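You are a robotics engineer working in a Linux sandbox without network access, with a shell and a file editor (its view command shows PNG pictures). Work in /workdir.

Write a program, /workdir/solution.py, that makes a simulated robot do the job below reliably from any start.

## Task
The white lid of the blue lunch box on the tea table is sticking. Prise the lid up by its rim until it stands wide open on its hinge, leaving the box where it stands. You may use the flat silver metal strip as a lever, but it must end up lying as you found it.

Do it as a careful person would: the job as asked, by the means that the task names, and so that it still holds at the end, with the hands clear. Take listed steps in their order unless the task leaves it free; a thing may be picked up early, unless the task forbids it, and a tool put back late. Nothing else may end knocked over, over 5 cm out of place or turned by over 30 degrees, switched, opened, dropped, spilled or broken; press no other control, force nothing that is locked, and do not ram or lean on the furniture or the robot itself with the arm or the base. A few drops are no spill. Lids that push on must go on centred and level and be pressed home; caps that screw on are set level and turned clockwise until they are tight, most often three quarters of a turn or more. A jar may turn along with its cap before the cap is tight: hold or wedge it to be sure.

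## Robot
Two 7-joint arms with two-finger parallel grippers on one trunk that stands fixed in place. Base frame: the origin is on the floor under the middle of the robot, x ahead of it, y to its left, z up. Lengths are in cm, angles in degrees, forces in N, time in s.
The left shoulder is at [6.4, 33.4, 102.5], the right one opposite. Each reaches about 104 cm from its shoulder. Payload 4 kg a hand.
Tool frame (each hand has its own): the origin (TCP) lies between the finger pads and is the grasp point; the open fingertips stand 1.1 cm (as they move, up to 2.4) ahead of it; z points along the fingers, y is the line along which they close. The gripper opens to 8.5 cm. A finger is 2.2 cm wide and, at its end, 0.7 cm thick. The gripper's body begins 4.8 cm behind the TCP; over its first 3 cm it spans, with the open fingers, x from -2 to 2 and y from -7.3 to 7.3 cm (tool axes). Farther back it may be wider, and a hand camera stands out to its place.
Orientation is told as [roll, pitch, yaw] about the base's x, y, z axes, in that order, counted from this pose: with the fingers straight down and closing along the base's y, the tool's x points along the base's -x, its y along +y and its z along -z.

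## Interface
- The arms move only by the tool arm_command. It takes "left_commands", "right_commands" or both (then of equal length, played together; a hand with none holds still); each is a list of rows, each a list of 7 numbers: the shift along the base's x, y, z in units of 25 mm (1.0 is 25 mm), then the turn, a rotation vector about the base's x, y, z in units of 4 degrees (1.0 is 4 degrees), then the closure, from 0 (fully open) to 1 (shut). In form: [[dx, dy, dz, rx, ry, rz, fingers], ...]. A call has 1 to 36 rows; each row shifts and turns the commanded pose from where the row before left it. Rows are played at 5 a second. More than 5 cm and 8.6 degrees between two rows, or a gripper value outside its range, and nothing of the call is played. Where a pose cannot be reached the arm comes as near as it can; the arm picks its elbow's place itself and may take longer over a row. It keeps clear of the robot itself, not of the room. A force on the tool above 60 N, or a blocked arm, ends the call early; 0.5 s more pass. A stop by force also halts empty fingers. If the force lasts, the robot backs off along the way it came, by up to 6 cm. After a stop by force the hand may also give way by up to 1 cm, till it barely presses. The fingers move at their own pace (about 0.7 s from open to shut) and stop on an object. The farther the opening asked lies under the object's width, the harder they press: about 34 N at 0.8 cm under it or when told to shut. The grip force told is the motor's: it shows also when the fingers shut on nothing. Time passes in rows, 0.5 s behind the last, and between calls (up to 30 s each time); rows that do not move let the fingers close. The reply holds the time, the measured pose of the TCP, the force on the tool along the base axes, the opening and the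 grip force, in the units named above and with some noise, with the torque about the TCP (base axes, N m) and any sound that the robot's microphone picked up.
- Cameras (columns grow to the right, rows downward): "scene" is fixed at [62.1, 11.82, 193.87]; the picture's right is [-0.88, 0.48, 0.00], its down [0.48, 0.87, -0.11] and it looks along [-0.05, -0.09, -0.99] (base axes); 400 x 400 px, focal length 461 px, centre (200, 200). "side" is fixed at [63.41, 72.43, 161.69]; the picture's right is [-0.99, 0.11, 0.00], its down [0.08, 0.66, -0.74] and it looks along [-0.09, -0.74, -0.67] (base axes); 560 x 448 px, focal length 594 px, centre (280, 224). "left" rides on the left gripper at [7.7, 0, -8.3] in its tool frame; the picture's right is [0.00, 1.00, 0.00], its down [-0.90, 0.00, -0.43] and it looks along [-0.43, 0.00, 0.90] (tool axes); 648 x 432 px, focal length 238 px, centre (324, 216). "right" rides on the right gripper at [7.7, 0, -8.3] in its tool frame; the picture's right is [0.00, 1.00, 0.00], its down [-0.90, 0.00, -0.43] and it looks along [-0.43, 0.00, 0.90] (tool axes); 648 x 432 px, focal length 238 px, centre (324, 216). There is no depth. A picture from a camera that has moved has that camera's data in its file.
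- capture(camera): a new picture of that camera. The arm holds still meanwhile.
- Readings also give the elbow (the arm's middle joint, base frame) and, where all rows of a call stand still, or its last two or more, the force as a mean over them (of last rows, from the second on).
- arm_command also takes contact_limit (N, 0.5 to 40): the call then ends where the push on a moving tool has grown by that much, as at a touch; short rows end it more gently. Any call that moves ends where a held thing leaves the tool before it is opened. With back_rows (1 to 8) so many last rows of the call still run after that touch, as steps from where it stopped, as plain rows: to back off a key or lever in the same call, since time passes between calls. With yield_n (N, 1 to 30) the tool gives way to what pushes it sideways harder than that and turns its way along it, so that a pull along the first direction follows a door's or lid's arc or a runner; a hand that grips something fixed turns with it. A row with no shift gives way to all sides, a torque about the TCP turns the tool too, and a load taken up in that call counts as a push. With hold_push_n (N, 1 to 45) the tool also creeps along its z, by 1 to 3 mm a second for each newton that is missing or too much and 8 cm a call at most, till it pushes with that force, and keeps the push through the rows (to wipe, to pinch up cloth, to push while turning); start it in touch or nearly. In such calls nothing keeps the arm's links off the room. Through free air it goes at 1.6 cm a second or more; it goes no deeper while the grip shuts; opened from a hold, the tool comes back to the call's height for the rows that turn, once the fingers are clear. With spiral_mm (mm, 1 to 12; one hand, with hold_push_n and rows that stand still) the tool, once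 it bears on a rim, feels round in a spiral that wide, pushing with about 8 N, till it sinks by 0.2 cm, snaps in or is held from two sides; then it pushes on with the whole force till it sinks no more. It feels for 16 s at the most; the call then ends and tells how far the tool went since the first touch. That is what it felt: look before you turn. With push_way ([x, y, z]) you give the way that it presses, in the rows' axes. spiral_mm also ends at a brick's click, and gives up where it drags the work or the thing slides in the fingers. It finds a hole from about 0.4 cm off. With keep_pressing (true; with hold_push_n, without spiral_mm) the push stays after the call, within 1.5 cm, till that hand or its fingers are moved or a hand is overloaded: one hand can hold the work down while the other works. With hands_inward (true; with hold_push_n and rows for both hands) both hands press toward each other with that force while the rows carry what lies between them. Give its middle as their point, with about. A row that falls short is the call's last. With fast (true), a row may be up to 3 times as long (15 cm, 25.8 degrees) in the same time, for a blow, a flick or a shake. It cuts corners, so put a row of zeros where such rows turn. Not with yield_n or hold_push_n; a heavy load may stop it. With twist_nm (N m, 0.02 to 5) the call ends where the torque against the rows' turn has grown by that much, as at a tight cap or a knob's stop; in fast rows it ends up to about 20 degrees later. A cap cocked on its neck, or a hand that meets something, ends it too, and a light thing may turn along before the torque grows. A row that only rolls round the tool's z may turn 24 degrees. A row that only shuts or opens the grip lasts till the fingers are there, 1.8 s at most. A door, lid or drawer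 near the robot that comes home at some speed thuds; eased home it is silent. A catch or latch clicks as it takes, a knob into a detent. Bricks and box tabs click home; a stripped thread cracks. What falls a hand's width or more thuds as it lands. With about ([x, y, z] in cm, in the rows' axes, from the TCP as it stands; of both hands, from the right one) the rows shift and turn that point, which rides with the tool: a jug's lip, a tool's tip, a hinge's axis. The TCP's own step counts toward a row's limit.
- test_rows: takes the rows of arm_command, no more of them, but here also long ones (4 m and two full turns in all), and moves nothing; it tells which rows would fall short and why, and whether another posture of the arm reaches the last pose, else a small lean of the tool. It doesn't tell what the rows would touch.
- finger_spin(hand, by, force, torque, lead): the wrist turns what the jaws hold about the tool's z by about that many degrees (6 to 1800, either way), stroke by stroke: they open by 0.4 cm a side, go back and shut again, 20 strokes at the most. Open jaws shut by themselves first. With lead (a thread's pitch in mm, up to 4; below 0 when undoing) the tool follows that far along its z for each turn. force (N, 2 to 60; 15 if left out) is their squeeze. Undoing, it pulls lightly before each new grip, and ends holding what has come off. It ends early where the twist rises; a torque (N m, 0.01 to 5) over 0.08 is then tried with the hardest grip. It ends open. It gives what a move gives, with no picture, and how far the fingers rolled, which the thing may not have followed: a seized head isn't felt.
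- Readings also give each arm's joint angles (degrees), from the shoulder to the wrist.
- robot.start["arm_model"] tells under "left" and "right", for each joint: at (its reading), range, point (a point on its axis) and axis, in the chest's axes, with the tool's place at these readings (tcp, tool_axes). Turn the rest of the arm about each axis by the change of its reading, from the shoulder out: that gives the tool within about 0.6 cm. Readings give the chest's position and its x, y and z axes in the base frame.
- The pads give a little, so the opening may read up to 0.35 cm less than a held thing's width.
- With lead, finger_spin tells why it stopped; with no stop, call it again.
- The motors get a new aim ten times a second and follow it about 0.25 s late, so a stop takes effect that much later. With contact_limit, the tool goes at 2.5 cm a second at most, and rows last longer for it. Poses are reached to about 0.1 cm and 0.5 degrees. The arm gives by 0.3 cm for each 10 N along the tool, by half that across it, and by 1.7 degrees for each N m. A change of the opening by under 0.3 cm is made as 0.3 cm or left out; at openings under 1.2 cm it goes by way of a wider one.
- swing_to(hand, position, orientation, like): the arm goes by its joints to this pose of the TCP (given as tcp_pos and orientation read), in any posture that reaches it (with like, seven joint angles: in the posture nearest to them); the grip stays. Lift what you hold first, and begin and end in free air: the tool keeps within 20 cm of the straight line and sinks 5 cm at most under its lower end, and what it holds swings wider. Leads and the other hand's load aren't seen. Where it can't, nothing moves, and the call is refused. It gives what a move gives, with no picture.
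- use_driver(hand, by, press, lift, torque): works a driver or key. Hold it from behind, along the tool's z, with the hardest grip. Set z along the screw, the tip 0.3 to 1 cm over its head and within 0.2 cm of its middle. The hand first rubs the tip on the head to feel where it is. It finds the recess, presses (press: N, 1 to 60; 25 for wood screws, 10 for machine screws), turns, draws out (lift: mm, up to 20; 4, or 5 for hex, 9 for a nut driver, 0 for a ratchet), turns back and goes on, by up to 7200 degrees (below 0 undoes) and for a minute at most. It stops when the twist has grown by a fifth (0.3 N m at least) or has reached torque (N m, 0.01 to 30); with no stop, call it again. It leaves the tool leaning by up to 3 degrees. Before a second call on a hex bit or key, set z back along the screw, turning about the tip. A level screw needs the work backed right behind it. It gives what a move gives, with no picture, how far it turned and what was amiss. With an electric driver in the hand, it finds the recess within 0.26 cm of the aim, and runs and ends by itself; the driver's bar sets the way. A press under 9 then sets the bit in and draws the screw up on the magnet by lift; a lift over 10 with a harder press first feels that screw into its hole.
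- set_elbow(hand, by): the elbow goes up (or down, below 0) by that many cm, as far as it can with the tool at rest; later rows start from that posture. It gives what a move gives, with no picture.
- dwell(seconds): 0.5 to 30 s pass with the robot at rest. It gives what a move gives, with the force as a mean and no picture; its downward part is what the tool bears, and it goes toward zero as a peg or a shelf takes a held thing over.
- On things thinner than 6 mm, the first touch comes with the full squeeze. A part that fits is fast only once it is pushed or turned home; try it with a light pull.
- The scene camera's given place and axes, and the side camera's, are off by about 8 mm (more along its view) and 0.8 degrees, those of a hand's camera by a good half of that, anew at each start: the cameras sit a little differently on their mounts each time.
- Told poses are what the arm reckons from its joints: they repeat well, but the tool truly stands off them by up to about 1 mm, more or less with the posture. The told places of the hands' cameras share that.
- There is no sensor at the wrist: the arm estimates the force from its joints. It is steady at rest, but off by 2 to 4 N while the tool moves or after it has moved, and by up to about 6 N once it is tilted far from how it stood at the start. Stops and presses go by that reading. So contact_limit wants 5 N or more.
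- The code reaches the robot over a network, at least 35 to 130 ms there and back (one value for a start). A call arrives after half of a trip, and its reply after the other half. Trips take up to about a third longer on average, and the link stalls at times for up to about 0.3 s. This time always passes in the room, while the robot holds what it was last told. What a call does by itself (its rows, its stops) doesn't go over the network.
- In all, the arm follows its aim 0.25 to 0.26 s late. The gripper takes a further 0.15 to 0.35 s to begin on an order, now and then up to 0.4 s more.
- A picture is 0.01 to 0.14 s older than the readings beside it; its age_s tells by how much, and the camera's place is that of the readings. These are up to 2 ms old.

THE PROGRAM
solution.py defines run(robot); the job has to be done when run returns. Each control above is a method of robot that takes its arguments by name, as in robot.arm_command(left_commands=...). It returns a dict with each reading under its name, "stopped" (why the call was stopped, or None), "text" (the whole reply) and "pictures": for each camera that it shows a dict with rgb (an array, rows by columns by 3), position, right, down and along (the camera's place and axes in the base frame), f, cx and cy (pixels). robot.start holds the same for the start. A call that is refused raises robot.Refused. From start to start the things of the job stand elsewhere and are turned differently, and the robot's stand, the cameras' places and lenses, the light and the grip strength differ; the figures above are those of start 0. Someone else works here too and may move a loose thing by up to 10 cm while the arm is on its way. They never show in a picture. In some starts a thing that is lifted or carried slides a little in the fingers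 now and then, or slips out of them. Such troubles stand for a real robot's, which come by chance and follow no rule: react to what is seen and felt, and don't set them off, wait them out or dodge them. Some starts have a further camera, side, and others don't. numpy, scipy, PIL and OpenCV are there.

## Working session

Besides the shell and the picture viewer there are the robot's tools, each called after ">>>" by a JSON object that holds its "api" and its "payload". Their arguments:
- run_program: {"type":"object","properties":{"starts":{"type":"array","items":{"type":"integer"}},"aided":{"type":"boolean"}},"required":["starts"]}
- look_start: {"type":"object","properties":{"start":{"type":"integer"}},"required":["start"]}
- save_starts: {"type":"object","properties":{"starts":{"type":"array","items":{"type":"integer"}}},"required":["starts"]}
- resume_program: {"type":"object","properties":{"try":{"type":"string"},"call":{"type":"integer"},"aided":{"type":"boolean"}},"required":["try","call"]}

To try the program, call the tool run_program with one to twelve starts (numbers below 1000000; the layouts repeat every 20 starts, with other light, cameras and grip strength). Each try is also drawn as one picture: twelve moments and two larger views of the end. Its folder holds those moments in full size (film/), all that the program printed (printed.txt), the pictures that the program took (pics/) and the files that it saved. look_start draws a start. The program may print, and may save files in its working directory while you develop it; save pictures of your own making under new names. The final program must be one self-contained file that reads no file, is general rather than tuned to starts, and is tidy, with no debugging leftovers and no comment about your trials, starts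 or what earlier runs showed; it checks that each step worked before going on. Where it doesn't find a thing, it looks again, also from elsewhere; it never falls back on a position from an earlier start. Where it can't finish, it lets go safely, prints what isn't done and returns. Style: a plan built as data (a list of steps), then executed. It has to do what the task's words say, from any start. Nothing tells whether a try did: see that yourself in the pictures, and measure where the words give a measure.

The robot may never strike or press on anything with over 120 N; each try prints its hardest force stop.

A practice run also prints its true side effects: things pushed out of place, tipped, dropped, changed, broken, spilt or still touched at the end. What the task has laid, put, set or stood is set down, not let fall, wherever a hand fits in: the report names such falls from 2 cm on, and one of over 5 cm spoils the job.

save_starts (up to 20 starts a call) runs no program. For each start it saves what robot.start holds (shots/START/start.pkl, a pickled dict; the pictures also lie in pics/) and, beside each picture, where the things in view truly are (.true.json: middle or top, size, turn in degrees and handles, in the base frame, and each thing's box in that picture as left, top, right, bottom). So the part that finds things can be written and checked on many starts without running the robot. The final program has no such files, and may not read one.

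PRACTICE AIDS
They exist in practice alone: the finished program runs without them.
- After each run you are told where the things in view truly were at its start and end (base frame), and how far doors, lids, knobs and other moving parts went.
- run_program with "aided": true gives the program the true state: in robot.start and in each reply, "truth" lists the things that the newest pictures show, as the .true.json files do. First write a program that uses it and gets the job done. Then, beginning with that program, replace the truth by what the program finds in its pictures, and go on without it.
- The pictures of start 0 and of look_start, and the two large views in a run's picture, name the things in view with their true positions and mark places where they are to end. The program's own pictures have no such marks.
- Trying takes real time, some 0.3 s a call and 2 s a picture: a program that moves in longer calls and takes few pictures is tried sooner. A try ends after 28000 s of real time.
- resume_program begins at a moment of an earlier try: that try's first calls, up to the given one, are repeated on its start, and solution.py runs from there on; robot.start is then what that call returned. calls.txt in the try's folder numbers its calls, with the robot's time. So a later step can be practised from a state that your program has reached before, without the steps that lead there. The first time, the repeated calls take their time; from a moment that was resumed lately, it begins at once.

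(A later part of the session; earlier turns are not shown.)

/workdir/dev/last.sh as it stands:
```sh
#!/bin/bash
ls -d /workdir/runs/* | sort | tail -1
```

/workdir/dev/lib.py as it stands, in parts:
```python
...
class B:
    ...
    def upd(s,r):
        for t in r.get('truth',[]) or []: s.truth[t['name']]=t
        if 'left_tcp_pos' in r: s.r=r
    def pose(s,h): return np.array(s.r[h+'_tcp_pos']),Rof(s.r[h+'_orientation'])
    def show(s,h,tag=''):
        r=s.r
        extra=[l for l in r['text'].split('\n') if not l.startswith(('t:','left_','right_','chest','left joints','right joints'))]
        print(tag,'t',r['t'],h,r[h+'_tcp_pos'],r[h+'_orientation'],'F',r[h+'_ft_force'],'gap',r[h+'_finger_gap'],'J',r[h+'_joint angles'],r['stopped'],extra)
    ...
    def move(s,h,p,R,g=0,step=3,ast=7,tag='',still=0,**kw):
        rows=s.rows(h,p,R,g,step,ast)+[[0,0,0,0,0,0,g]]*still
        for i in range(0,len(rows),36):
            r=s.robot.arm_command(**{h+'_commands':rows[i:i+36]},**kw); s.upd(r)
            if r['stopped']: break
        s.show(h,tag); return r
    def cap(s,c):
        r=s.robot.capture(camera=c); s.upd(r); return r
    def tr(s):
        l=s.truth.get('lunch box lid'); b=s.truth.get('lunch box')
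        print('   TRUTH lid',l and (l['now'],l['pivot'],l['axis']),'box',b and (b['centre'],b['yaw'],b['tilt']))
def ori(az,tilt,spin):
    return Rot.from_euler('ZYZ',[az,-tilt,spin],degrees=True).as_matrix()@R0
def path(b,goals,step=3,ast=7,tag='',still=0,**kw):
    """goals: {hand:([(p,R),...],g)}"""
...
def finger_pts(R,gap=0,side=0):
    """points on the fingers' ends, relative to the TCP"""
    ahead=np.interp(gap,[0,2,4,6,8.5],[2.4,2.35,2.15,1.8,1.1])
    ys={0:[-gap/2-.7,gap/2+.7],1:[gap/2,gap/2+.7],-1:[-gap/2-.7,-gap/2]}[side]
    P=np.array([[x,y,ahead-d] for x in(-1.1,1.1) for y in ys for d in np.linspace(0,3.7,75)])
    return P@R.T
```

```bash
cd /workdir; d=$(dev/last.sh); cut -c1-150 $d/printed.txt
```

```text
PL [77.03558286  0.45745816 92.84557303] [-1.73558286  0.54254184  0.28879141]
 t 5.8 left [49.97, 21.93, 110.1] [-0.2, 40.0, 159.2] F [-1.1, -0.2, -2.0] gap 0.0 J [23.1, -5.9, 12.7, 115.4, -10.4, 31.4, 17.6] None []
 t 5.8 right [48.09, -16.06, 111.94] [0.9, 40.0, -168.7] F [-1.4, 1.7, 1.6] gap 0.0 J [18.3, -5.2, -11.2, 111.2, 19.4, 37.4, -30.4] None []
 t 8.9 left [77.81, 0.43, 100.88] [-0.4, 39.6, 139.7] F [-0.7, -0.3, -1.4] gap 0.0 J [22.5, 44.6, 7.0, 59.8, -27.7, 41.0, 36.5] None []
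 t 10.1 left [77.82, 0.52, 92.87] [0.1, 40.3, 140.1] F [1.2, -2.4, -1.2] gap 0.0 J [19.5, 48.6, 1.1, 67.6, -30.6, 28.9, 43.2] None []
 t 10.8 left [77.18, 0.42, 92.91] [0.1, 40.3, 140.1] F [1.6, -0.5, 1.0] gap 0.0 J [19.7, 47.8, 0.9, 69.0, -30.6, 28.1, 43.3] None []
axial180
   TRUTH lid (-0.0, [75.1, 5.9, 92.8], [0.02, 1.0, 0.0]) box ([68.7, 6.0, 90.4], -91.0, 0)
 t 13.7 right [55.87, 0.86, 95.48] [-0.4, 60.0, 179.4] F [-1.3, -0.2, 3.0] gap 0.0 J [53.2, 34.5, -3.4, 112.2, 101.0, 48.5, -141.2] None []
 t 15.7 right [59.56, 0.84, 92.55] [0.3, 60.3, -179.5] F [-2.6, 1.4, 3.3] gap 0.0 J [49.9, 39.8, -2.4, 109.3, 107.5, 46.6, -144.8] None []
press L [76.92, 0.65, 93.25] [11.3, -1.8, 2.5] R [60.14, 1.22, 92.56] [-13.1, 3.0, 3.5] 0.0 23.8 None []
   TRUTH lid (-0.0, [75.5, 6.2, 92.8], [0.02, 1.0, 0.0]) box ([69.1, 6.4, 90.4], -91.0, 0)
0 L [76.92, 0.65, 93.25] [11.6, -1.7, 2.5] R [60.15, 1.22, 92.54] [-14.2, 2.7, 7.3] 0.0 24.1 None []
1 L [76.93, 0.65, 93.26] [11.8, -2.0, 2.4] R [60.14, 1.26, 92.31] [-15.1, 1.6, 10.1] 0.0 24.1 None []
2 L [76.94, 0.66, 93.27] [11.9, -1.8, 2.6] R [60.15, 1.29, 91.96] [-13.3, 1.7, 11.5] 0.0 23.6 None []
3 L [76.95, 0.66, 93.27] [12.0, -1.8, 2.5] R [60.18, 1.31, 91.59] [-13.5, 2.0, 11.8] 0.0 24.1 None []
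4 L [76.95, 0.66, 93.27] [12.3, -2.3, 2.7] R [60.18, 1.3, 91.3] [-13.6, 2.3, 12.3] 0.0 24.3 None []
5 L [76.95, 0.66, 93.27] [12.1, -2.0, 2.6] R [60.17, 1.31, 90.91] [-12.9, 2.4, 11.7] 0.0 23.5 None []
6 L [76.95, 0.67, 93.28] [12.2, -2.1, 2.8] R [60.19, 1.31, 90.58] [-14.8, 3.0, 13.5] 0.0 23.7 None []
   TRUTH lid (-0.0, [75.6, 6.3, 92.8], [0.02, 1.0, 0.0]) box ([69.2, 6.4, 90.4], -91.0, 0)
up L [76.92, 0.63, 93.28] [11.2, -2.0, 3.0] R [60.14, 1.2, 90.72] [-12.2, 4.1, 1.6] 0.0 24.2 None []
off L [77.04, 0.4, 93.17] [-1.6, 0.2, 4.8] R [59.25, 0.87, 91.65] [-1.5, 0.6, 2.7] 0.0 27.8 None []
 t 31.8 right [55.86, 0.87, 95.51] [0.2, 60.1, -179.8] F [0.3, 1.2, 4.9] gap 0.0 J [53.1, 34.5, -3.6, 112.3, 101.2, 48.6, -141.0] None []
lateral
   TRUTH lid (-0.0, [75.4, 6.0, 92.8], [0.01, 1.0, 0.0]) box ([69.0, 6.1, 90.5], -90.0, 1)
 t 34.0 right [56.5, -0.28, 95.8] [0.0, 54.8, -135.1] F [-2.6, 2.1, 2.4] gap 0.0 J [-7.0, 34.7, -44.0, 119.6, 170.6, 19.0, -144.6] None []
 t 35.9 right [60.17, -0.37, 92.73] [-0.1, 54.9, -135.1] F [-0.3, -0.7, 4.2] gap 0.0 J [-9.2, 43.5, -46.5, 114.8, 166.3, 20.2, -133.5] None []
press L [76.89, 0.61, 93.22] [10.3, -2.2, 3.0] R [60.62, -0.05, 92.75] [-11.7, 0.7, 6.2] 0.0 27.3 None []
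   TRUTH lid (-0.0, [75.4, 6.2, 92.8], [0.01, 1.0, 0.0]) box ([69.0, 6.3, 90.4], -91.0, 0)
0 L [76.9, 0.62, 93.22] [10.4, -2.1, 2.7] R [60.63, -0.04, 92.72] [-14.3, 0.6, 10.1] 0.0 28.2 None []
1 L [76.92, 0.64, 93.23] [10.8, -2.1, 2.6] R [60.65, 0.02, 92.38] [-13.1, 2.1, 9.7] 0.0 27.2 None []
2 L [76.92, 0.64, 93.23] [11.1, -2.2, 2.6] R [60.67, 0.03, 92.01] [-13.9, 3.4, 10.1] 0.0 27.0 None []
3 L [76.93, 0.64, 93.24] [11.0, -2.2, 2.6] R [60.67, 0.04, 91.72] [-13.8, 3.4, 10.9] 0.0 27.4 None []
4 L [76.93, 0.65, 93.24] [10.9, -2.3, 2.7] R [60.67, 0.05, 91.3] [-12.2, 2.5, 8.8] 0.0 27.0 None []
5 L [76.94, 0.65, 93.24] [11.0, -2.1, 2.5] R [60.67, 0.06, 90.99] [-12.4, 2.1, 10.3] 0.0 27.3 None []
6 L [76.94, 0.65, 93.24] [11.0, -2.2, 2.3] R [60.7, 0.07, 90.58] [-11.0, 2.1, 9.5] 0.0 27.1 None []
   TRUTH lid (-0.0, [75.4, 6.3, 92.8], [0.01, 1.0, 0.0]) box ([69.0, 6.3, 90.4], -91.0, 0)
up L [76.94, 0.62, 93.24] [11.0, -2.5, 2.6] R [60.62, -0.08, 90.89] [-10.5, 1.4, -0.4] 0.0 27.5 None []
off L [77.03, 0.33, 93.17] [-2.1, -1.1, 5.1] R [59.9, -0.38, 91.76] [-1.7, 1.1, 1.7] 0.0 27.7 None []
 t 52.1 right [56.42, -0.32, 95.75] [-0.2, 54.9, -135.0] F [-0.7, 3.1, 2.2] gap 0.0 J [-14.7, 40.9, -57.2, 119.5, 149.6, 22.7, -118.6] None []
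axial90
   TRUTH lid (-0.0, [75.4, 6.0, 92.8], [-0.01, 1.0, 0.0]) box ([68.9, 5.9, 90.4], -89.0, 0)
 t 55.0 right [56.32, 1.03, 95.86] [63.1, 0.2, -89.8] F [0.4, 2.0, 1.4] gap 0.0 J [46.6, 36.6, -13.4, 112.7, 106.1, 56.8, -53.3] None []
 t 57.0 right [60.02, 0.89, 92.74] [63.0, 0.2, -89.9] F [-0.6, -0.8, 3.4] gap 0.0 J [43.7, 41.9, -11.8, 109.5, 111.7, 55.0, -56.2] None []
press L [76.95, 0.66, 93.23] [12.1, -3.4, 1.9] R [60.53, 1.31, 92.71] [-15.6, -0.2, 4.8] 0.0 26.9 None []
   TRUTH lid (-0.0, [75.4, 6.3, 92.8], [-0.01, 1.0, 0.0]) box ([69.0, 6.2, 90.4], -90.0, 0)
0 L [76.95, 0.66, 93.23] [12.0, -3.5, 2.0] R [60.52, 1.31, 92.7] [-16.4, -0.4, 8.4] 0.0 27.4 None []
1 L [76.99, 0.69, 93.28] [12.2, -2.9, 2.3] R [60.61, 1.35, 92.44] [-14.3, 0.4, 10.4] 0.0 27.7 None []
2 L [77.02, 0.71, 93.31] [12.8, -2.6, 2.5] R [60.68, 1.42, 92.11] [-14.0, 0.0, 10.9] 0.0 27.3 None []
3 L [77.01, 0.71, 93.31] [12.9, -2.9, 2.6] R [60.65, 1.44, 91.73] [-12.0, 0.5, 8.5] 0.0 27.5 None []
4 L [77.01, 0.71, 93.31] [12.7, -2.5, 2.8] R [60.65, 1.43, 91.4] [-12.2, 1.3, 10.0] 0.0 27.0 None []
5 L [77.01, 0.71, 93.32] [12.7, -2.8, 2.8] R [60.67, 1.4, 91.0] [-11.8, 2.8, 10.8] 0.0 27.2 None []
6 L [77.01, 0.71, 93.32] [12.8, -2.3, 2.8] R [60.66, 1.38, 90.69] [-13.1, 2.0, 11.6] 0.0 27.1 None []
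   TRUTH lid (-0.0, [75.5, 6.3, 92.9], [0.0, 1.0, 0.0]) box ([69.1, 6.3, 90.4], -90.0, 0)
up L [76.92, 0.67, 93.34] [10.8, -2.3, 2.9] R [60.59, 1.27, 90.7] [-12.2, 2.0, 0.5] 0.0 27.8 None []
off L [77.12, 0.39, 93.16] [-1.5, -0.1, 5.3] R [59.69, 0.95, 91.69] [-1.6, 1.1, 2.9] 0.0 27.1 None []
 t 73.1 right [56.33, 0.97, 95.77] [63.1, -0.1, -89.9] F [-2.8, 0.4, 3.7] gap 0.0 J [47.2, 36.6, -12.5, 112.7, 105.9, 56.5, -53.3] None []
```

```bash
cd /workdir; cat >> dev/lib.py <<'EOF'
def both(b,dl,dr,gl,gr,n=1,still=3,tag='',**kw):
    L=[[*map(float,np.array(dl)/n/2.5),0,0,0,gl]]*n+[[0,0,0,0,0,0,gl]]*still
    R=[[*map(float,np.array(dr)/n/2.5),0,0,0,gr]]*n+[[0,0,0,0,0,0,gr]]*still
    r=b.robot.arm_command(left_commands=L,right_commands=R,**kw); b.upd(r)
    print(tag,'L',r['left_tcp_pos'],r['left_ft_force'],'R',r['right_tcp_pos'],r['right_ft_force'],r['right_finger_gap'],r['right_grip_force'],r['stopped'],[l for l in r['text'].split('\n') if not l.startswith(('t:','left_','right_','chest'))])
    return r
def Ry(a): return Rot.from_euler('y',a,degrees=True).as_matrix()
EOF
cat > dev/e10.py <<'EOF'
def run(robot):
    b=B(robot)
    lid=b.truth['lunch box lid']; pv=np.array(lid['pivot']); O=np.array([pv[0]-12.6,pv[1],88.])
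    RL=ori(-55,52,180); RR=Ry(20)@ori(38,90,90)
    k=RR@np.array([1.1,0,2.4]); print(k)
    PR=O+[-0.15,0,4.87]-k
    P=finger_pts(RL); k=P[P[:,0].argmax()]
    PL=O+[-0.2,0.6,2.7]-k
    hR=np.array([RR[0,2],RR[1,2],0]); hR/=np.linalg.norm(hR)
    g=1-2.0/8.5
    path(b,{'left':([([42,24,116],ori(0,15,90)),([48,24,112],ori(-20,40,179)),([50,22,106],RL)],1),'right':([([42,-20,116],ori(0,15,-90)),([48,-16,112],ori(10,40,-179)),([52,-8,104],RR)],g)})
    path(b,{'left':([(PL+[-5,6,5],RL)],1),'right':([(PR-hR*5,RR)],g)})
    b.move('right',PR,RR,g,step=1,still=2)
    both(b,[0,0,0],[0,0,0],1,1,still=6,tag='pinch')
    b.cap('left');b.cap('right');b.tr()
    b.move('left',PL+[-1.5,3,0],RL,1,step=1.5)
    b.move('left',PL,RL,1,step=1,still=3)
    b.cap('right');b.cap('left');b.cap('side');b.tr()
    both(b,[0.7,0,0],[-0.4,0,0],1,1,n=3,tag='pre')
    b.cap('right');b.tr()
    for i in range(12):
        both(b,[0.15,0,-0.11],[-0.15,0,0.11],1,1,tag=str(i))
        b.cap('right');b.tr()
        if b.truth['lunch box lid']['now']>5: break
    b.cap('left');b.cap('side')
EOF
cat dev/lib.py dev/e10.py > solution.py
```

```text
(no output)
```

>>> {"api": "run_program", "payload": {"starts": [0], "aided": true}}

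```text
start 0: the program ran to its end; ended at 41 s after 40 calls; force stops 0; side effects: lunch box was pushed out of place; lunch box is still touched; lunch box lid is still touched; picture: runs/013_start0/film.png
truly, at the start (base frame, cm): lunch box lid middle [68.8, 6.0, 93.2], turned to -0.0 degrees (shut 0.0, open 120.0); short track offcut middle [84.9, 15.3, 88.6], turned 84.0 degrees; microwave door middle [62.6, -36.4, 102.1], turned to 0.0 degrees (shut 0.0, open 100.0)
truly, at the end (base frame, cm): lunch box lid middle [66.6, 2.2, 96.8], turned to 0.0 degrees (shut 0.0, open 120.0); short track offcut middle [84.9, 15.3, 88.6], turned 84.0 degrees; lunch box middle [67.3, 1.3, 94.2], turned -123.0 degrees; kettle switch middle [61.1, 46.3, 91.8], turned to 0.0 degrees (shut 0.0, open 14.0); vacuum flask middle [95.7, -9.3, 100.6], turned 0.0 degrees; kettle middle [70.8, 48.7, 99.4], turned -90.0 degrees; microwave door middle [62.6, -36.4, 102.1], turned to 0.0 degrees (shut 0.0, open 100.0); flask cup middle [95.7, -9.3, 111.2], turned 0.0 degrees; microwave plug middle [102.0, -11.0, 94.5], turned -90.0 degrees; microwave cord middle [96.8, -18.7, 89.3]; kettle base middle [70.8, 51.8, 89.1], turned -90.0 degrees
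truly, parts that move: lunch box lid turns from 0 (shut) to 120 (open) degrees: -0 at the start, -0 to 0.1 on the way, 0 at the end; microwave door turns from 0 (shut) to 100 (open) degrees: 0 at the start, 0 to 0 on the way, 0 at the end; kettle switch turns from 0 (shut) to 14 (open) degrees: 0 at the start, 0 to 0 on the way, 0 at the end; kettle lid turns from 0 (shut) to 82 (open) degrees: -0 at the start, -0 to -0 on the way, -0 at the end; microwave turntable turns from 0 (shut) to 90 (open) degrees: 0 at the start, 0 to 0 on the way, 0 at the end
rn about the tool's z of: [50.0, -310.0]", "right joints allow a turn about the tool's z of: [260.0, -240.0]"]
   TRUTH lid (0.1, [75.4, 4.1, 93.0], [0.1, 0.99, -0.01]) box ([69.0, 4.7, 90.6], -96.0, 1)
5 L [61.2, 7.63, 91.1] [-20.1, -3.9, 10.4] R [59.95, 5.04, 94.03] [16.9, 2.4, -4.6] 0.8 33.3 None ["left joints allow a turn about the tool's z of: [50.0, -310.0]", "right joints allow a turn about the tool's z of: [260.0, -240.0]"]
   TRUTH lid (0.1, [75.3, 3.3, 93.1], [0.16, 0.99, -0.03]) box ([69.0, 4.2, 90.6], -99.0, 1)
6 L [61.26, 7.6, 91.04] [-21.4, -3.3, 10.8] R [59.87, 5.04, 94.17] [18.0, 3.7, -4.7] 0.77 34.4 None ["left joints allow a turn about the tool's z of: [50.0, -310.0]", "right joints allow a turn about the tool's z of: [260.0, -240.0]"]
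   TRUTH lid (0.1, [75.2, 2.6, 93.2], [0.21, 0.98, -0.04]) box ([68.9, 3.8, 90.8], -102.0, 2)
7 L [61.57, 7.79, 90.59] [-17.0, -4.6, 5.8] R [59.55, 5.06, 94.35] [14.6, 2.6, -3.7] 0.83 33.8 None ["left joints allow a turn about the tool's z of: [50.0, -310.0]", "right joints allow a turn about the tool's z of: [260.0, -240.0]"]
   TRUTH lid (0.1, [74.8, 2.1, 95.0], [0.25, 0.96, -0.07]) box ([68.8, 3.4, 91.8], -105.0, 8)
8 L [61.87, 7.92, 90.41] [-14.6, -3.4, 4.1] R [59.37, 5.06, 94.5] [13.3, 1.3, -1.6] 0.88 33.9 None ["left joints allow a turn about the tool's z of: [50.0, -310.0]", "right joints allow a turn about the tool's z of: [260.0, -240.0]"]
   TRUTH lid (0.1, [74.4, 1.9, 96.1], [0.28, 0.96, -0.08]) box ([68.7, 3.2, 92.5], -106.0, 12)
9 L [62.26, 7.98, 90.41] [-11.4, -2.8, 2.9] R [58.75, 5.3, 94.92] [4.5, 1.5, 2.4] 0.71 33.7 None ["left joints allow a turn about the tool's z of: [50.0, -310.0]", "right joints allow a turn about the tool's z of: [260.0, -240.0]"]
   TRUTH lid (0.0, [73.0, -0.1, 97.8], [0.46, 0.88, -0.13]) box ([68.0, 1.9, 93.7], -118.0, 18)
10 L [62.38, 7.99, 90.4] [-11.6, -3.7, 4.8] R [58.62, 5.3, 94.91] [5.3, 1.7, 1.8] 0.71 34.2 None ["left joints allow a turn about the tool's z of: [50.0, -310.0]", "right joints allow a turn about the tool's z of: [260.0, -240.0]"]
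   TRUTH lid (0.0, [72.7, -0.4, 98.2], [0.49, 0.86, -0.15]) box ([67.7, 1.7, 93.9], -120.0, 20)
11 L [62.56, 8.01, 90.4] [-12.3, -3.0, 6.1] R [58.33, 5.3, 95.12] [3.1, 1.8, 2.9] 0.65 32.9 None ["left joints allow a turn about the tool's z of: [50.0, -310.0]", "right joints allow a turn about the tool's z of: [260.0, -240.0]"]
   TRUTH lid (0.0, [72.1, -1.0, 98.6], [0.54, 0.83, -0.16]) box ([67.3, 1.3, 94.2], -123.0, 21)
```

```bash
cd /workdir; d=$(dev/last.sh); cut -c1-220 $d/printed.txt | head -24; ls $d/pics | grep png
```

```text
[ 2.41355674  0.61077571 -0.87846281]
 t 10.0 left [49.86, 21.97, 106.09] [0.0, 52.2, 124.9] F [-0.1, -3.2, -0.9] gap 0.0 J [26.8, 10.5, 51.1, 120.1, -70.3, 65.2, 117.9] None []
 t 10.0 right [52.14, -8.09, 104.07] [-73.9, -12.2, 126.4] F [-2.1, -1.1, 5.2] gap 2.01 J [23.9, 19.2, 12.5, 142.3, -147.3, 60.0, 63.2] None []
 t 12.5 left [55.59, 14.29, 96.35] [0.3, 52.0, 125.5] F [-1.1, -1.8, -0.1] gap 0.0 J [30.4, 28.8, 44.4, 121.3, -93.9, 61.9, 131.2] None []
 t 12.5 right [56.35, 2.11, 93.69] [-73.8, -12.2, 126.0] F [-0.4, 2.9, 3.2] gap 2.01 J [35.8, 42.8, 7.3, 131.6, -169.2, 69.2, 71.1] None []
 t 14.6 right [60.21, 5.46, 93.77] [-74.1, -11.9, 126.2] F [-1.7, 1.5, 2.4] gap 2.01 J [37.1, 44.3, 7.3, 122.3, -170.1, 61.8, 70.0] None []
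pinch L [55.57, 14.3, 96.22] [-0.6, -2.5, -0.8] R [60.3, 5.46, 94.06] [-1.8, -0.2, 5.4] 0.83 34.0 None ["left joints allow a turn about the tool's z of: [40.0, -300.0]", "right joints allow a turn about the tool's z of: 
   TRUTH lid (0.0, [75.5, 6.0, 92.8], [0.0, 1.0, 0.0]) box ([69.1, 6.0, 90.6], -90.0, 1)
 t 19.4 left [59.11, 11.28, 91.34] [-0.2, 51.9, 124.7] F [-1.4, -3.1, 0.4] gap 0.0 J [31.0, 38.7, 41.2, 117.1, -103.0, 62.5, 134.7] None []
 t 21.3 left [60.53, 8.33, 91.35] [-0.2, 51.9, 124.8] F [-0.2, -0.5, -1.2] gap 0.0 J [33.8, 39.7, 39.8, 113.9, -104.7, 59.4, 131.4] None []
   TRUTH lid (0.0, [75.5, 6.0, 92.8], [0.0, 1.0, 0.0]) box ([69.1, 6.0, 90.6], -90.0, 1)
pre L [60.9, 8.24, 91.25] [-6.0, -2.7, 0.1] R [60.23, 5.4, 94.02] [3.7, 0.5, 5.2] 0.83 33.9 None ["left joints allow a turn about the tool's z of: [50.0, -310.0]", "right joints allow a turn about the tool's z of: [260.0
   TRUTH lid (0.0, [75.5, 5.8, 92.8], [0.01, 1.0, 0.0]) box ([69.0, 5.9, 90.5], -90.0, 1)
0 L [60.94, 8.16, 91.23] [-10.0, -3.2, 0.6] R [60.23, 5.32, 94.02] [6.7, 0.4, 3.0] 0.83 33.7 None ["left joints allow a turn about the tool's z of: [50.0, -310.0]", "right joints allow a turn about the tool's z of: [260.
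   TRUTH lid (0.0, [75.5, 5.7, 92.8], [0.01, 1.0, 0.0]) box ([69.1, 5.7, 90.5], -91.0, 1)
1 L [60.95, 8.07, 91.16] [-12.7, -3.2, 2.0] R [60.23, 5.17, 93.99] [9.0, 0.7, 1.3] 0.83 33.8 None ["left joints allow a turn about the tool's z of: [50.0, -310.0]", "right joints allow a turn about the tool's z of: [260.
   TRUTH lid (0.0, [75.5, 5.5, 92.8], [0.02, 1.0, 0.0]) box ([69.1, 5.6, 90.5], -91.0, 1)
2 L [60.96, 7.91, 91.14] [-15.7, -2.3, 4.2] R [60.22, 5.06, 93.98] [12.4, 1.4, -0.7] 0.83 33.7 None ["left joints allow a turn about the tool's z of: [50.0, -310.0]", "right joints allow a turn about the tool's z of: [26
   TRUTH lid (0.1, [75.5, 5.2, 92.8], [0.02, 1.0, 0.0]) box ([69.1, 5.4, 90.5], -91.0, 1)
3 L [61.0, 7.83, 91.09] [-19.0, -3.3, 5.8] R [60.24, 5.01, 93.93] [14.4, 2.2, -3.2] 0.83 34.1 None ["left joints allow a turn about the tool's z of: [50.0, -310.0]", "right joints allow a turn about the tool's z of: [260
   TRUTH lid (0.1, [75.5, 5.1, 92.8], [0.03, 1.0, 0.0]) box ([69.1, 5.3, 90.5], -92.0, 1)
4 L [61.11, 7.74, 91.1] [-18.8, -4.2, 6.9] R [60.08, 5.04, 93.99] [15.6, 2.9, -4.3] 0.8 33.7 None ["left joints allow a turn about the tool's z of: [50.0, -310.0]", "right joints allow a turn about the tool's z of: [260.
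   TRUTH lid (0.1, [75.4, 4.1, 93.0], [0.1, 0.99, -0.01]) box ([69.0, 4.7, 90.6], -96.0, 1)
5 L [61.2, 7.63, 91.1] [-20.1, -3.9, 10.4] R [59.95, 5.04, 94.03] [16.9, 2.4, -4.6] 0.8 33.3 None ["left joints allow a turn about the tool's z of: [50.0, -310.0]", "right joints allow a turn about the tool's z of: [260.
000_left.png
000_right.png
000_scene.png
000_side.png
008_left.png
009_right.png
013_right.png
014_left.png
015_side.png
017_right.png
019_right.png
021_right.png
024_right.png
026_right.png
028_right.png
030_right.png
033_right.png
035_right.png
037_right.png
039_right.png
042_right.png
044_right.png
045_left.png
046_side.png
```

```bash
cd /workdir; cat > dev/gm.py <<'EOF'
import sys,glob
from PIL import Image
import numpy as np
d=sorted(glob.glob('/workdir/runs/*'))[-1] if not sys.argv[1].startswith('runs/') else sys.argv.pop(1)
fs=sys.argv[1:]
c=min(3,len(fs))
im=Image.new('RGB',(648*c,448*((len(fs)+c-1)//c)))
for i,f in enumerate(fs):
    a=np.asarray(Image.open(f'{d}/pics/{f}.png').convert('RGB'))/255.
    im.paste(Image.fromarray((a**0.65*255).astype('uint8')),((i%c)*648,(i//c)*448))
im.save('/workdir/dev/a.png')
EOF
python3 dev/gm.py 008_left 014_left 015_side 026_right 033_right 046_side; cut -c1-110 runs/013_start0/printed.txt | tail -22
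```

```text
1 L [60.95, 8.07, 91.16] [-12.7, -3.2, 2.0] R [60.23, 5.17, 93.99] [9.0, 0.7, 1.3] 0.83 33.8 None ["left joint
   TRUTH lid (0.0, [75.5, 5.5, 92.8], [0.02, 1.0, 0.0]) box ([69.1, 5.6, 90.5], -91.0, 1)
2 L [60.96, 7.91, 91.14] [-15.7, -2.3, 4.2] R [60.22, 5.06, 93.98] [12.4, 1.4, -0.7] 0.83 33.7 None ["left joi
   TRUTH lid (0.1, [75.5, 5.2, 92.8], [0.02, 1.0, 0.0]) box ([69.1, 5.4, 90.5], -91.0, 1)
3 L [61.0, 7.83, 91.09] [-19.0, -3.3, 5.8] R [60.24, 5.01, 93.93] [14.4, 2.2, -3.2] 0.83 34.1 None ["left join
   TRUTH lid (0.1, [75.5, 5.1, 92.8], [0.03, 1.0, 0.0]) box ([69.1, 5.3, 90.5], -92.0, 1)
4 L [61.11, 7.74, 91.1] [-18.8, -4.2, 6.9] R [60.08, 5.04, 93.99] [15.6, 2.9, -4.3] 0.8 33.7 None ["left joint
   TRUTH lid (0.1, [75.4, 4.1, 93.0], [0.1, 0.99, -0.01]) box ([69.0, 4.7, 90.6], -96.0, 1)
5 L [61.2, 7.63, 91.1] [-20.1, -3.9, 10.4] R [59.95, 5.04, 94.03] [16.9, 2.4, -4.6] 0.8 33.3 None ["left joint
   TRUTH lid (0.1, [75.3, 3.3, 93.1], [0.16, 0.99, -0.03]) box ([69.0, 4.2, 90.6], -99.0, 1)
6 L [61.26, 7.6, 91.04] [-21.4, -3.3, 10.8] R [59.87, 5.04, 94.17] [18.0, 3.7, -4.7] 0.77 34.4 None ["left joi
   TRUTH lid (0.1, [75.2, 2.6, 93.2], [0.21, 0.98, -0.04]) box ([68.9, 3.8, 90.8], -102.0, 2)
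7 L [61.57, 7.79, 90.59] [-17.0, -4.6, 5.8] R [59.55, 5.06, 94.35] [14.6, 2.6, -3.7] 0.83 33.8 None ["left joi
   TRUTH lid (0.1, [74.8, 2.1, 95.0], [0.25, 0.96, -0.07]) box ([68.8, 3.4, 91.8], -105.0, 8)
8 L [61.87, 7.92, 90.41] [-14.6, -3.4, 4.1] R [59.37, 5.06, 94.5] [13.3, 1.3, -1.6] 0.88 33.9 None ["left join
   TRUTH lid (0.1, [74.4, 1.9, 96.1], [0.28, 0.96, -0.08]) box ([68.7, 3.2, 92.5], -106.0, 12)
9 L [62.26, 7.98, 90.41] [-11.4, -2.8, 2.9] R [58.75, 5.3, 94.92] [4.5, 1.5, 2.4] 0.71 33.7 None ["left joints
   TRUTH lid (0.0, [73.0, -0.1, 97.8], [0.46, 0.88, -0.13]) box ([68.0, 1.9, 93.7], -118.0, 18)
10 L [62.38, 7.99, 90.4] [-11.6, -3.7, 4.8] R [58.62, 5.3, 94.91] [5.3, 1.7, 1.8] 0.71 34.2 None ["left joints
   TRUTH lid (0.0, [72.7, -0.4, 98.2], [0.49, 0.86, -0.15]) box ([67.7, 1.7, 93.9], -120.0, 20)
11 L [62.56, 8.01, 90.4] [-12.3, -3.0, 6.1] R [58.33, 5.3, 95.12] [3.1, 1.8, 2.9] 0.65 32.9 None ["left joints
   TRUTH lid (0.0, [72.1, -1.0, 98.6], [0.54, 0.83, -0.16]) box ([67.3, 1.3, 94.2], -123.0, 21)
```

View /workdir/dev/a.png

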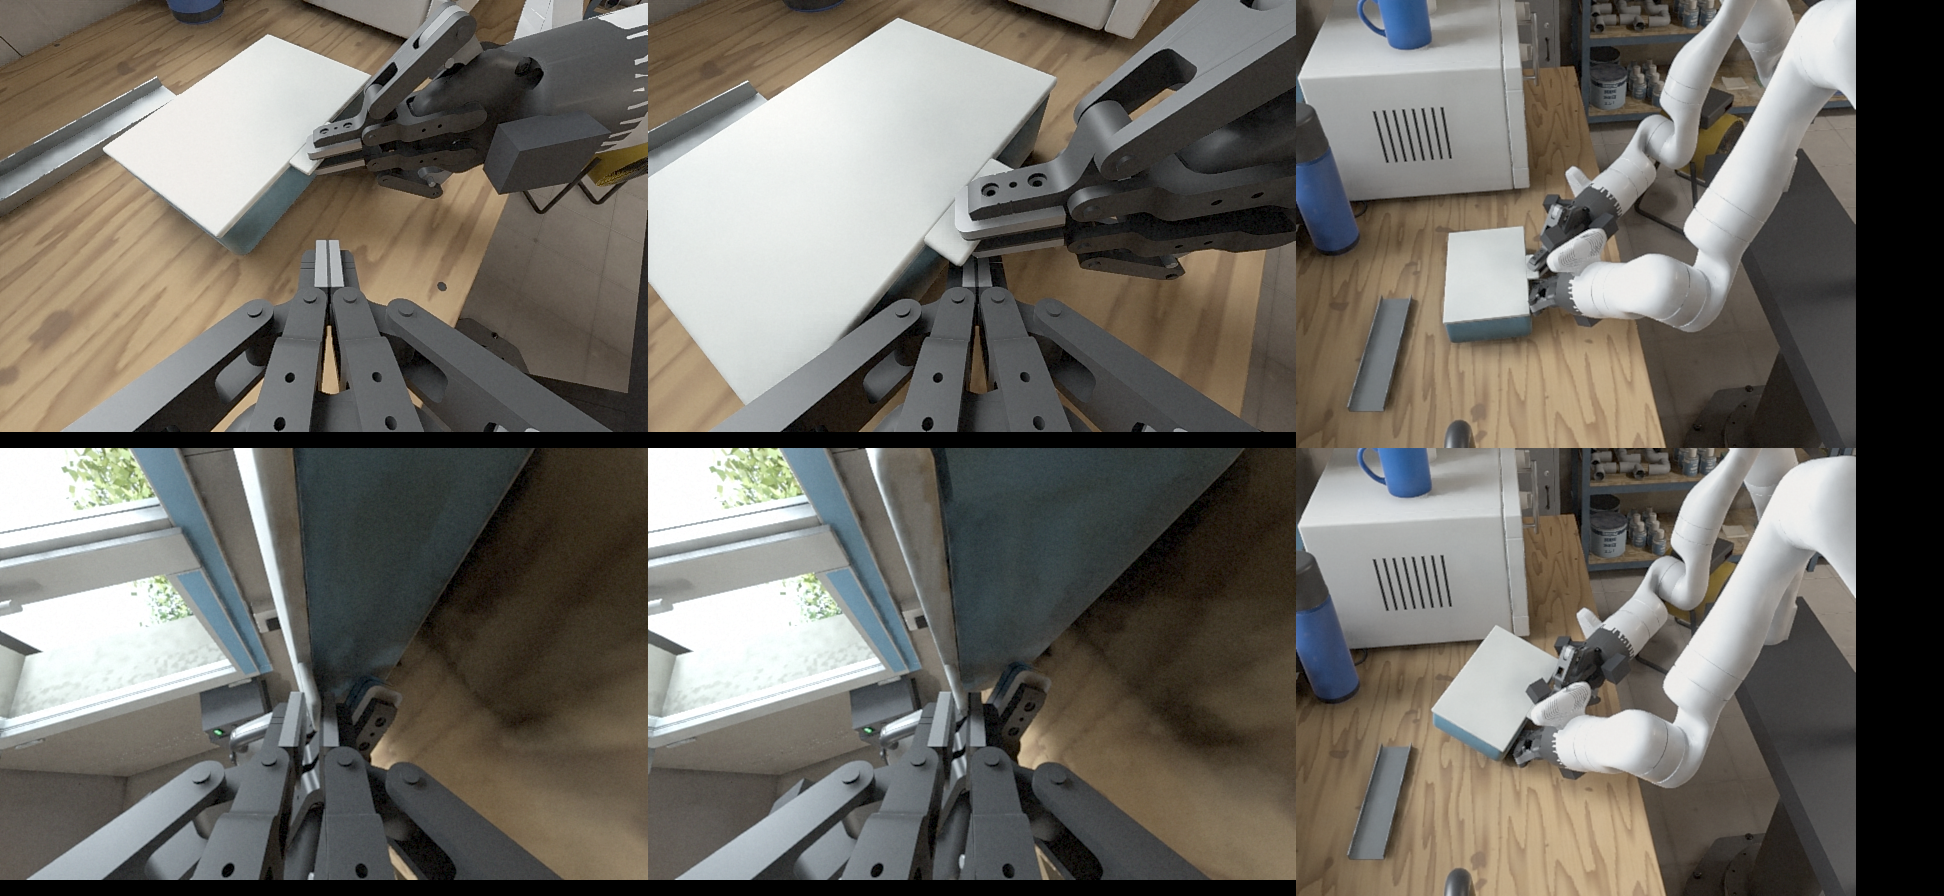

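```bash
cd /workdir; sed -i "s/if not l.startswith(('t:','left_','right_','chest'))\])/if not l.startswith(('t:','left','right','chest'))])/" dev/lib.py; python3 - <<'EOF'
import json,glob
for s in range(20):
    T={}
    for f in glob.glob(f'shots/{s}/pics/*.true.json'):
        for t in json.load(open(f))['things']: T[t['name']]=t
    pv=T['lunch box lid']['pivot']; st=T.get('short track offcut')
    print(s,pv, st and ([round(st['centre'][0]-pv[0]+12.6,1),round(st['centre'][1]-pv[1],1)],st['yaw']))
EOF
cat > dev/e11.py <<'EOF'
def run(robot):
    b=B(robot)
    lid=b.truth['lunch box lid']; pv=np.array(lid['pivot']); O=np.array([pv[0]-12.6,pv[1],88.])
    RL=ori(-60,45,180); RR=ori(0,68,-90)
    P=finger_pts(RL); k=P[P[:,1].argmin()]
    PL=O+[6.2,9.5,3.3]-k
    path(b,{'left':([([42,24,116],ori(0,15,90)),([48,24,112],ori(-20,40,179)),(PL+[0,1,10],RL)],1),'right':([([42,-20,116],ori(0,15,-45)),([46,-16,112],ori(0,40,-90)),(O+[-12,-15,14],RR)],1)})
    b.move('left',PL+[0,1,0],RL,1)
    r=b.move('left',PL+[0,-18,0],RL,1,step=0.6,contact_limit=15)
    b.cap('left'); b.tr()
    p,_=b.pose('left')
    b.move('left',p+[0,1.5,0],RL,1); b.move('left',p+[-3,1.5,0.5],RL,1); b.move('left',p+[-3,0,0.5],RL,1,step=.5)
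    r=robot.arm_command(left_commands=[[0,0,0,0,0,0,1]]*20,hold_push_n=40,push_way=[0,-1,0]); b.upd(r); b.show('left')
    b.cap('left'); b.cap('right'); b.tr()
    H=np.array(b.truth['lunch box lid']['handles'][0]); print(H)
    PR=np.array([H[0]+0.2,H[1]+1,91.4])-RR[:,2]*2.4
    b.move('right',PR+[-4,0,0],RR,1); b.move('right',PR,RR,1,step=1,still=3)
    b.cap('right'); b.tr()
    for i in range(22):
        both(b,[0,0,-0.1],[0,0,0.2],1,1,tag=str(i))
        b.cap('right');b.tr()
        if b.truth['lunch box lid']['now']>8: break
    b.cap('left');b.cap('side')
EOF
cat dev/lib.py dev/e11.py > solution.py
```

```text
0 [75.4, 6.0, 92.8] ([22.1, 9.3], 84.0)
1 [85.4, 1.0, 92.8] ([-4.0, 21.9], 62.0)
2 [80.4, 1.0, 92.8] ([26.9, 31.0], 104.0)
3 [80.4, -4.0, 92.8] ([7.3, 18.8], -162.0)
4 [80.4, 1.0, 92.8] ([20.6, 25.5], 4.0)
5 [85.4, -4.0, 92.8] ([30.4, 25.8], 94.0)
6 [80.4, 1.0, 92.8] ([-5.4, 23.7], 145.0)
7 [75.4, -4.0, 92.8] ([-11.6, 0.4], 113.0)
8 [75.4, 6.0, 92.8] ([24.4, 3.5], -86.0)
9 [80.4, 1.0, 92.8] ([8.0, 26.9], -1.0)
10 [80.4, 1.0, 92.8] ([6.8, 24.6], 129.0)
11 [80.4, -4.0, 92.8] ([-3.8, 21.7], -150.0)
12 [80.4, 1.0, 92.8] ([31.2, 31.4], -55.0)
13 [80.4, 1.0, 92.8] ([-6.7, 30.0], 169.0)
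14 [75.4, 6.0, 92.8] ([32.3, 4.0], 26.0)
15 [75.4, 1.0, 92.8] ([29.6, 30.5], 8.0)
16 [80.4, 1.0, 92.8] ([26.4, 30.9], 127.0)
17 [80.4, -4.0, 92.8] ([-9.9, 24.3], -99.0)
18 [80.4, 1.0, 92.8] ([-3.0, 15.3], -170.0)
19 [80.4, -4.0, 92.8] ([-5.3, 24.2], -18.0)
```

>>> {"api": "run_program", "payload": {"starts": [0], "aided": true}}

```text
start 0: the program ran to its end; ended at 61 s after 59 calls; force stops 0; side effects: lunch box was pushed out of place; lunch box is still touched; picture: runs/014_start0/film.png
truly, at the start (base frame, cm): lunch box lid middle [68.8, 6.0, 93.2], turned to -0.0 degrees (shut 0.0, open 120.0); short track offcut middle [84.9, 15.3, 88.6], turned 84.0 degrees; microwave door middle [62.6, -36.4, 102.1], turned to 0.0 degrees (shut 0.0, open 100.0)
truly, at the end (base frame, cm): lunch box lid middle [70.6, -9.5, 93.2], turned to -0.0 degrees (shut 0.0, open 120.0); short track offcut middle [84.9, 15.3, 88.6], turned 84.0 degrees; lunch box middle [70.8, -9.5, 90.4], turned -90.0 degrees; microwave door middle [62.6, -36.4, 102.1], turned to 0.0 degrees (shut 0.0, open 100.0); vacuum flask middle [95.7, -9.3, 100.6], turned 0.0 degrees; microwave cord middle [96.8, -18.7, 89.3]; microwave plug middle [102.0, -11.0, 94.5], turned -90.0 degrees; mug middle [81.8, -30.0, 119.7], turned 0.0 degrees; flask cup middle [95.7, -9.3, 111.2], turned 0.0 degrees; kettle switch middle [61.1, 46.3, 91.8], turned to 0.0 degrees (shut 0.0, open 14.0)
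truly, parts that move: lunch box lid turns from 0 (shut) to 120 (open) degrees: -0 at the start, -0 to 0.1 on the way, -0 at the end; microwave door turns from 0 (shut) to 100 (open) degrees: 0 at the start, 0 to 0 on the way, 0 at the end; kettle switch turns from 0 (shut) to 14 (open) degrees: 0 at the start, 0 to 0 on the way, 0 at the end; kettle lid turns from 0 (shut) to 82 (open) degrees: -0 at the start, -0 to -0 on the way, -0 at the end; microwave turntable turns from 0 (shut) to 90 (open) degrees: 0 at the start, 0 to 0 on the way, 0 at the end
8, 2.17, 92.15] [-0.9, -0.6, -0.1] R [60.6, -8.5, 94.65] [-2.8, 2.1, 3.2] 0.0 27.5 None ['stops so far: 1']
   TRUTH lid (-0.0, [77.2, -9.5, 92.8], [0.0, 1.0, 0.0]) box ([70.7, -9.5, 90.5], -90.0, 1)
11 L [67.08, 2.17, 92.07] [-0.3, 0.1, -0.8] R [60.58, -8.48, 94.81] [-3.6, 1.3, 2.1] 0.0 27.5 None ['stops so far: 1']
   TRUTH lid (-0.0, [77.2, -9.5, 92.8], [0.0, 1.0, 0.0]) box ([70.8, -9.5, 90.5], -90.0, 1)
12 L [67.12, 2.17, 92.0] [0.1, 0.0, -0.2] R [60.58, -8.5, 95.04] [-3.4, 1.5, 1.9] 0.0 27.0 None ['stops so far: 1']
   TRUTH lid (-0.0, [77.2, -9.5, 92.8], [0.0, 1.0, 0.0]) box ([70.8, -9.5, 90.4], -90.0, 0)
13 L [67.11, 2.17, 91.98] [-0.3, -0.3, 0.9] R [60.59, -8.48, 95.24] [-3.0, 1.7, 2.4] 0.0 27.2 None ['stops so far: 1']
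   TRUTH lid (-0.0, [77.2, -9.5, 92.8], [0.0, 1.0, 0.0]) box ([70.8, -9.5, 90.4], -90.0, 0)
14 L [67.11, 2.16, 91.98] [-1.2, 0.4, 2.0] R [60.65, -8.53, 95.44] [-2.3, 1.4, 2.4] 0.0 27.4 None ['stops so far: 1']
   TRUTH lid (-0.0, [77.2, -9.5, 92.8], [0.0, 1.0, 0.0]) box ([70.8, -9.5, 90.4], -90.0, 0)
15 L [67.09, 2.18, 91.86] [0.1, 0.4, 1.1] R [60.66, -8.53, 95.63] [-1.9, 2.6, 2.5] 0.0 27.9 None ['stops so far: 1']
   TRUTH lid (-0.0, [77.2, -9.5, 92.8], [0.0, 1.0, 0.0]) box ([70.8, -9.5, 90.4], -90.0, 0)
16 L [67.11, 2.2, 91.75] [0.4, 0.1, 2.3] R [60.65, -8.51, 95.84] [-2.8, 2.0, 2.4] 0.0 27.3 None ['stops so far: 1']
   TRUTH lid (-0.0, [77.2, -9.5, 92.8], [0.0, 1.0, 0.0]) box ([70.8, -9.5, 90.4], -90.0, 0)
17 L [67.11, 2.18, 91.71] [0.4, 0.4, 2.2] R [60.65, -8.5, 96.03] [-1.7, 1.9, 1.8] 0.0 27.3 None ['stops so far: 1']
   TRUTH lid (-0.0, [77.2, -9.5, 92.8], [0.0, 1.0, 0.0]) box ([70.8, -9.5, 90.4], -90.0, 0)
18 L [67.14, 2.16, 91.59] [-0.6, 0.2, 3.0] R [60.64, -8.5, 96.24] [-0.9, 0.0, 2.2] 0.0 27.0 None ['stops so far: 1']
   TRUTH lid (-0.0, [77.2, -9.5, 92.8], [0.0, 1.0, 0.0]) box ([70.8, -9.5, 90.4], -90.0, 0)
19 L [67.11, 2.18, 91.54] [-0.6, 0.1, 2.8] R [60.59, -8.53, 96.41] [-1.6, 1.0, 2.6] 0.0 27.2 None ['stops so far: 1']
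   TRUTH lid (-0.0, [77.2, -9.5, 92.8], [0.0, 1.0, 0.0]) box ([70.8, -9.5, 90.4], -90.0, 0)
20 L [67.13, 2.19, 91.37] [0.0, 0.7, 1.8] R [60.6, -8.53, 96.61] [-0.6, 0.7, 2.9] 0.0 27.6 None ['stops so far: 1']
   TRUTH lid (-0.0, [77.2, -9.5, 92.8], [0.0, 1.0, 0.0]) box ([70.8, -9.5, 90.4], -90.0, 0)
21 L [67.12, 2.19, 91.32] [0.2, 0.7, 1.6] R [60.6, -8.52, 96.81] [-1.0, 0.9, 2.7] 0.0 27.0 None ['stops so far: 1']
   TRUTH lid (-0.0, [77.2, -9.5, 92.8], [0.0, 1.0, 0.0]) box ([70.8, -9.5, 90.4], -90.0, 0)
```

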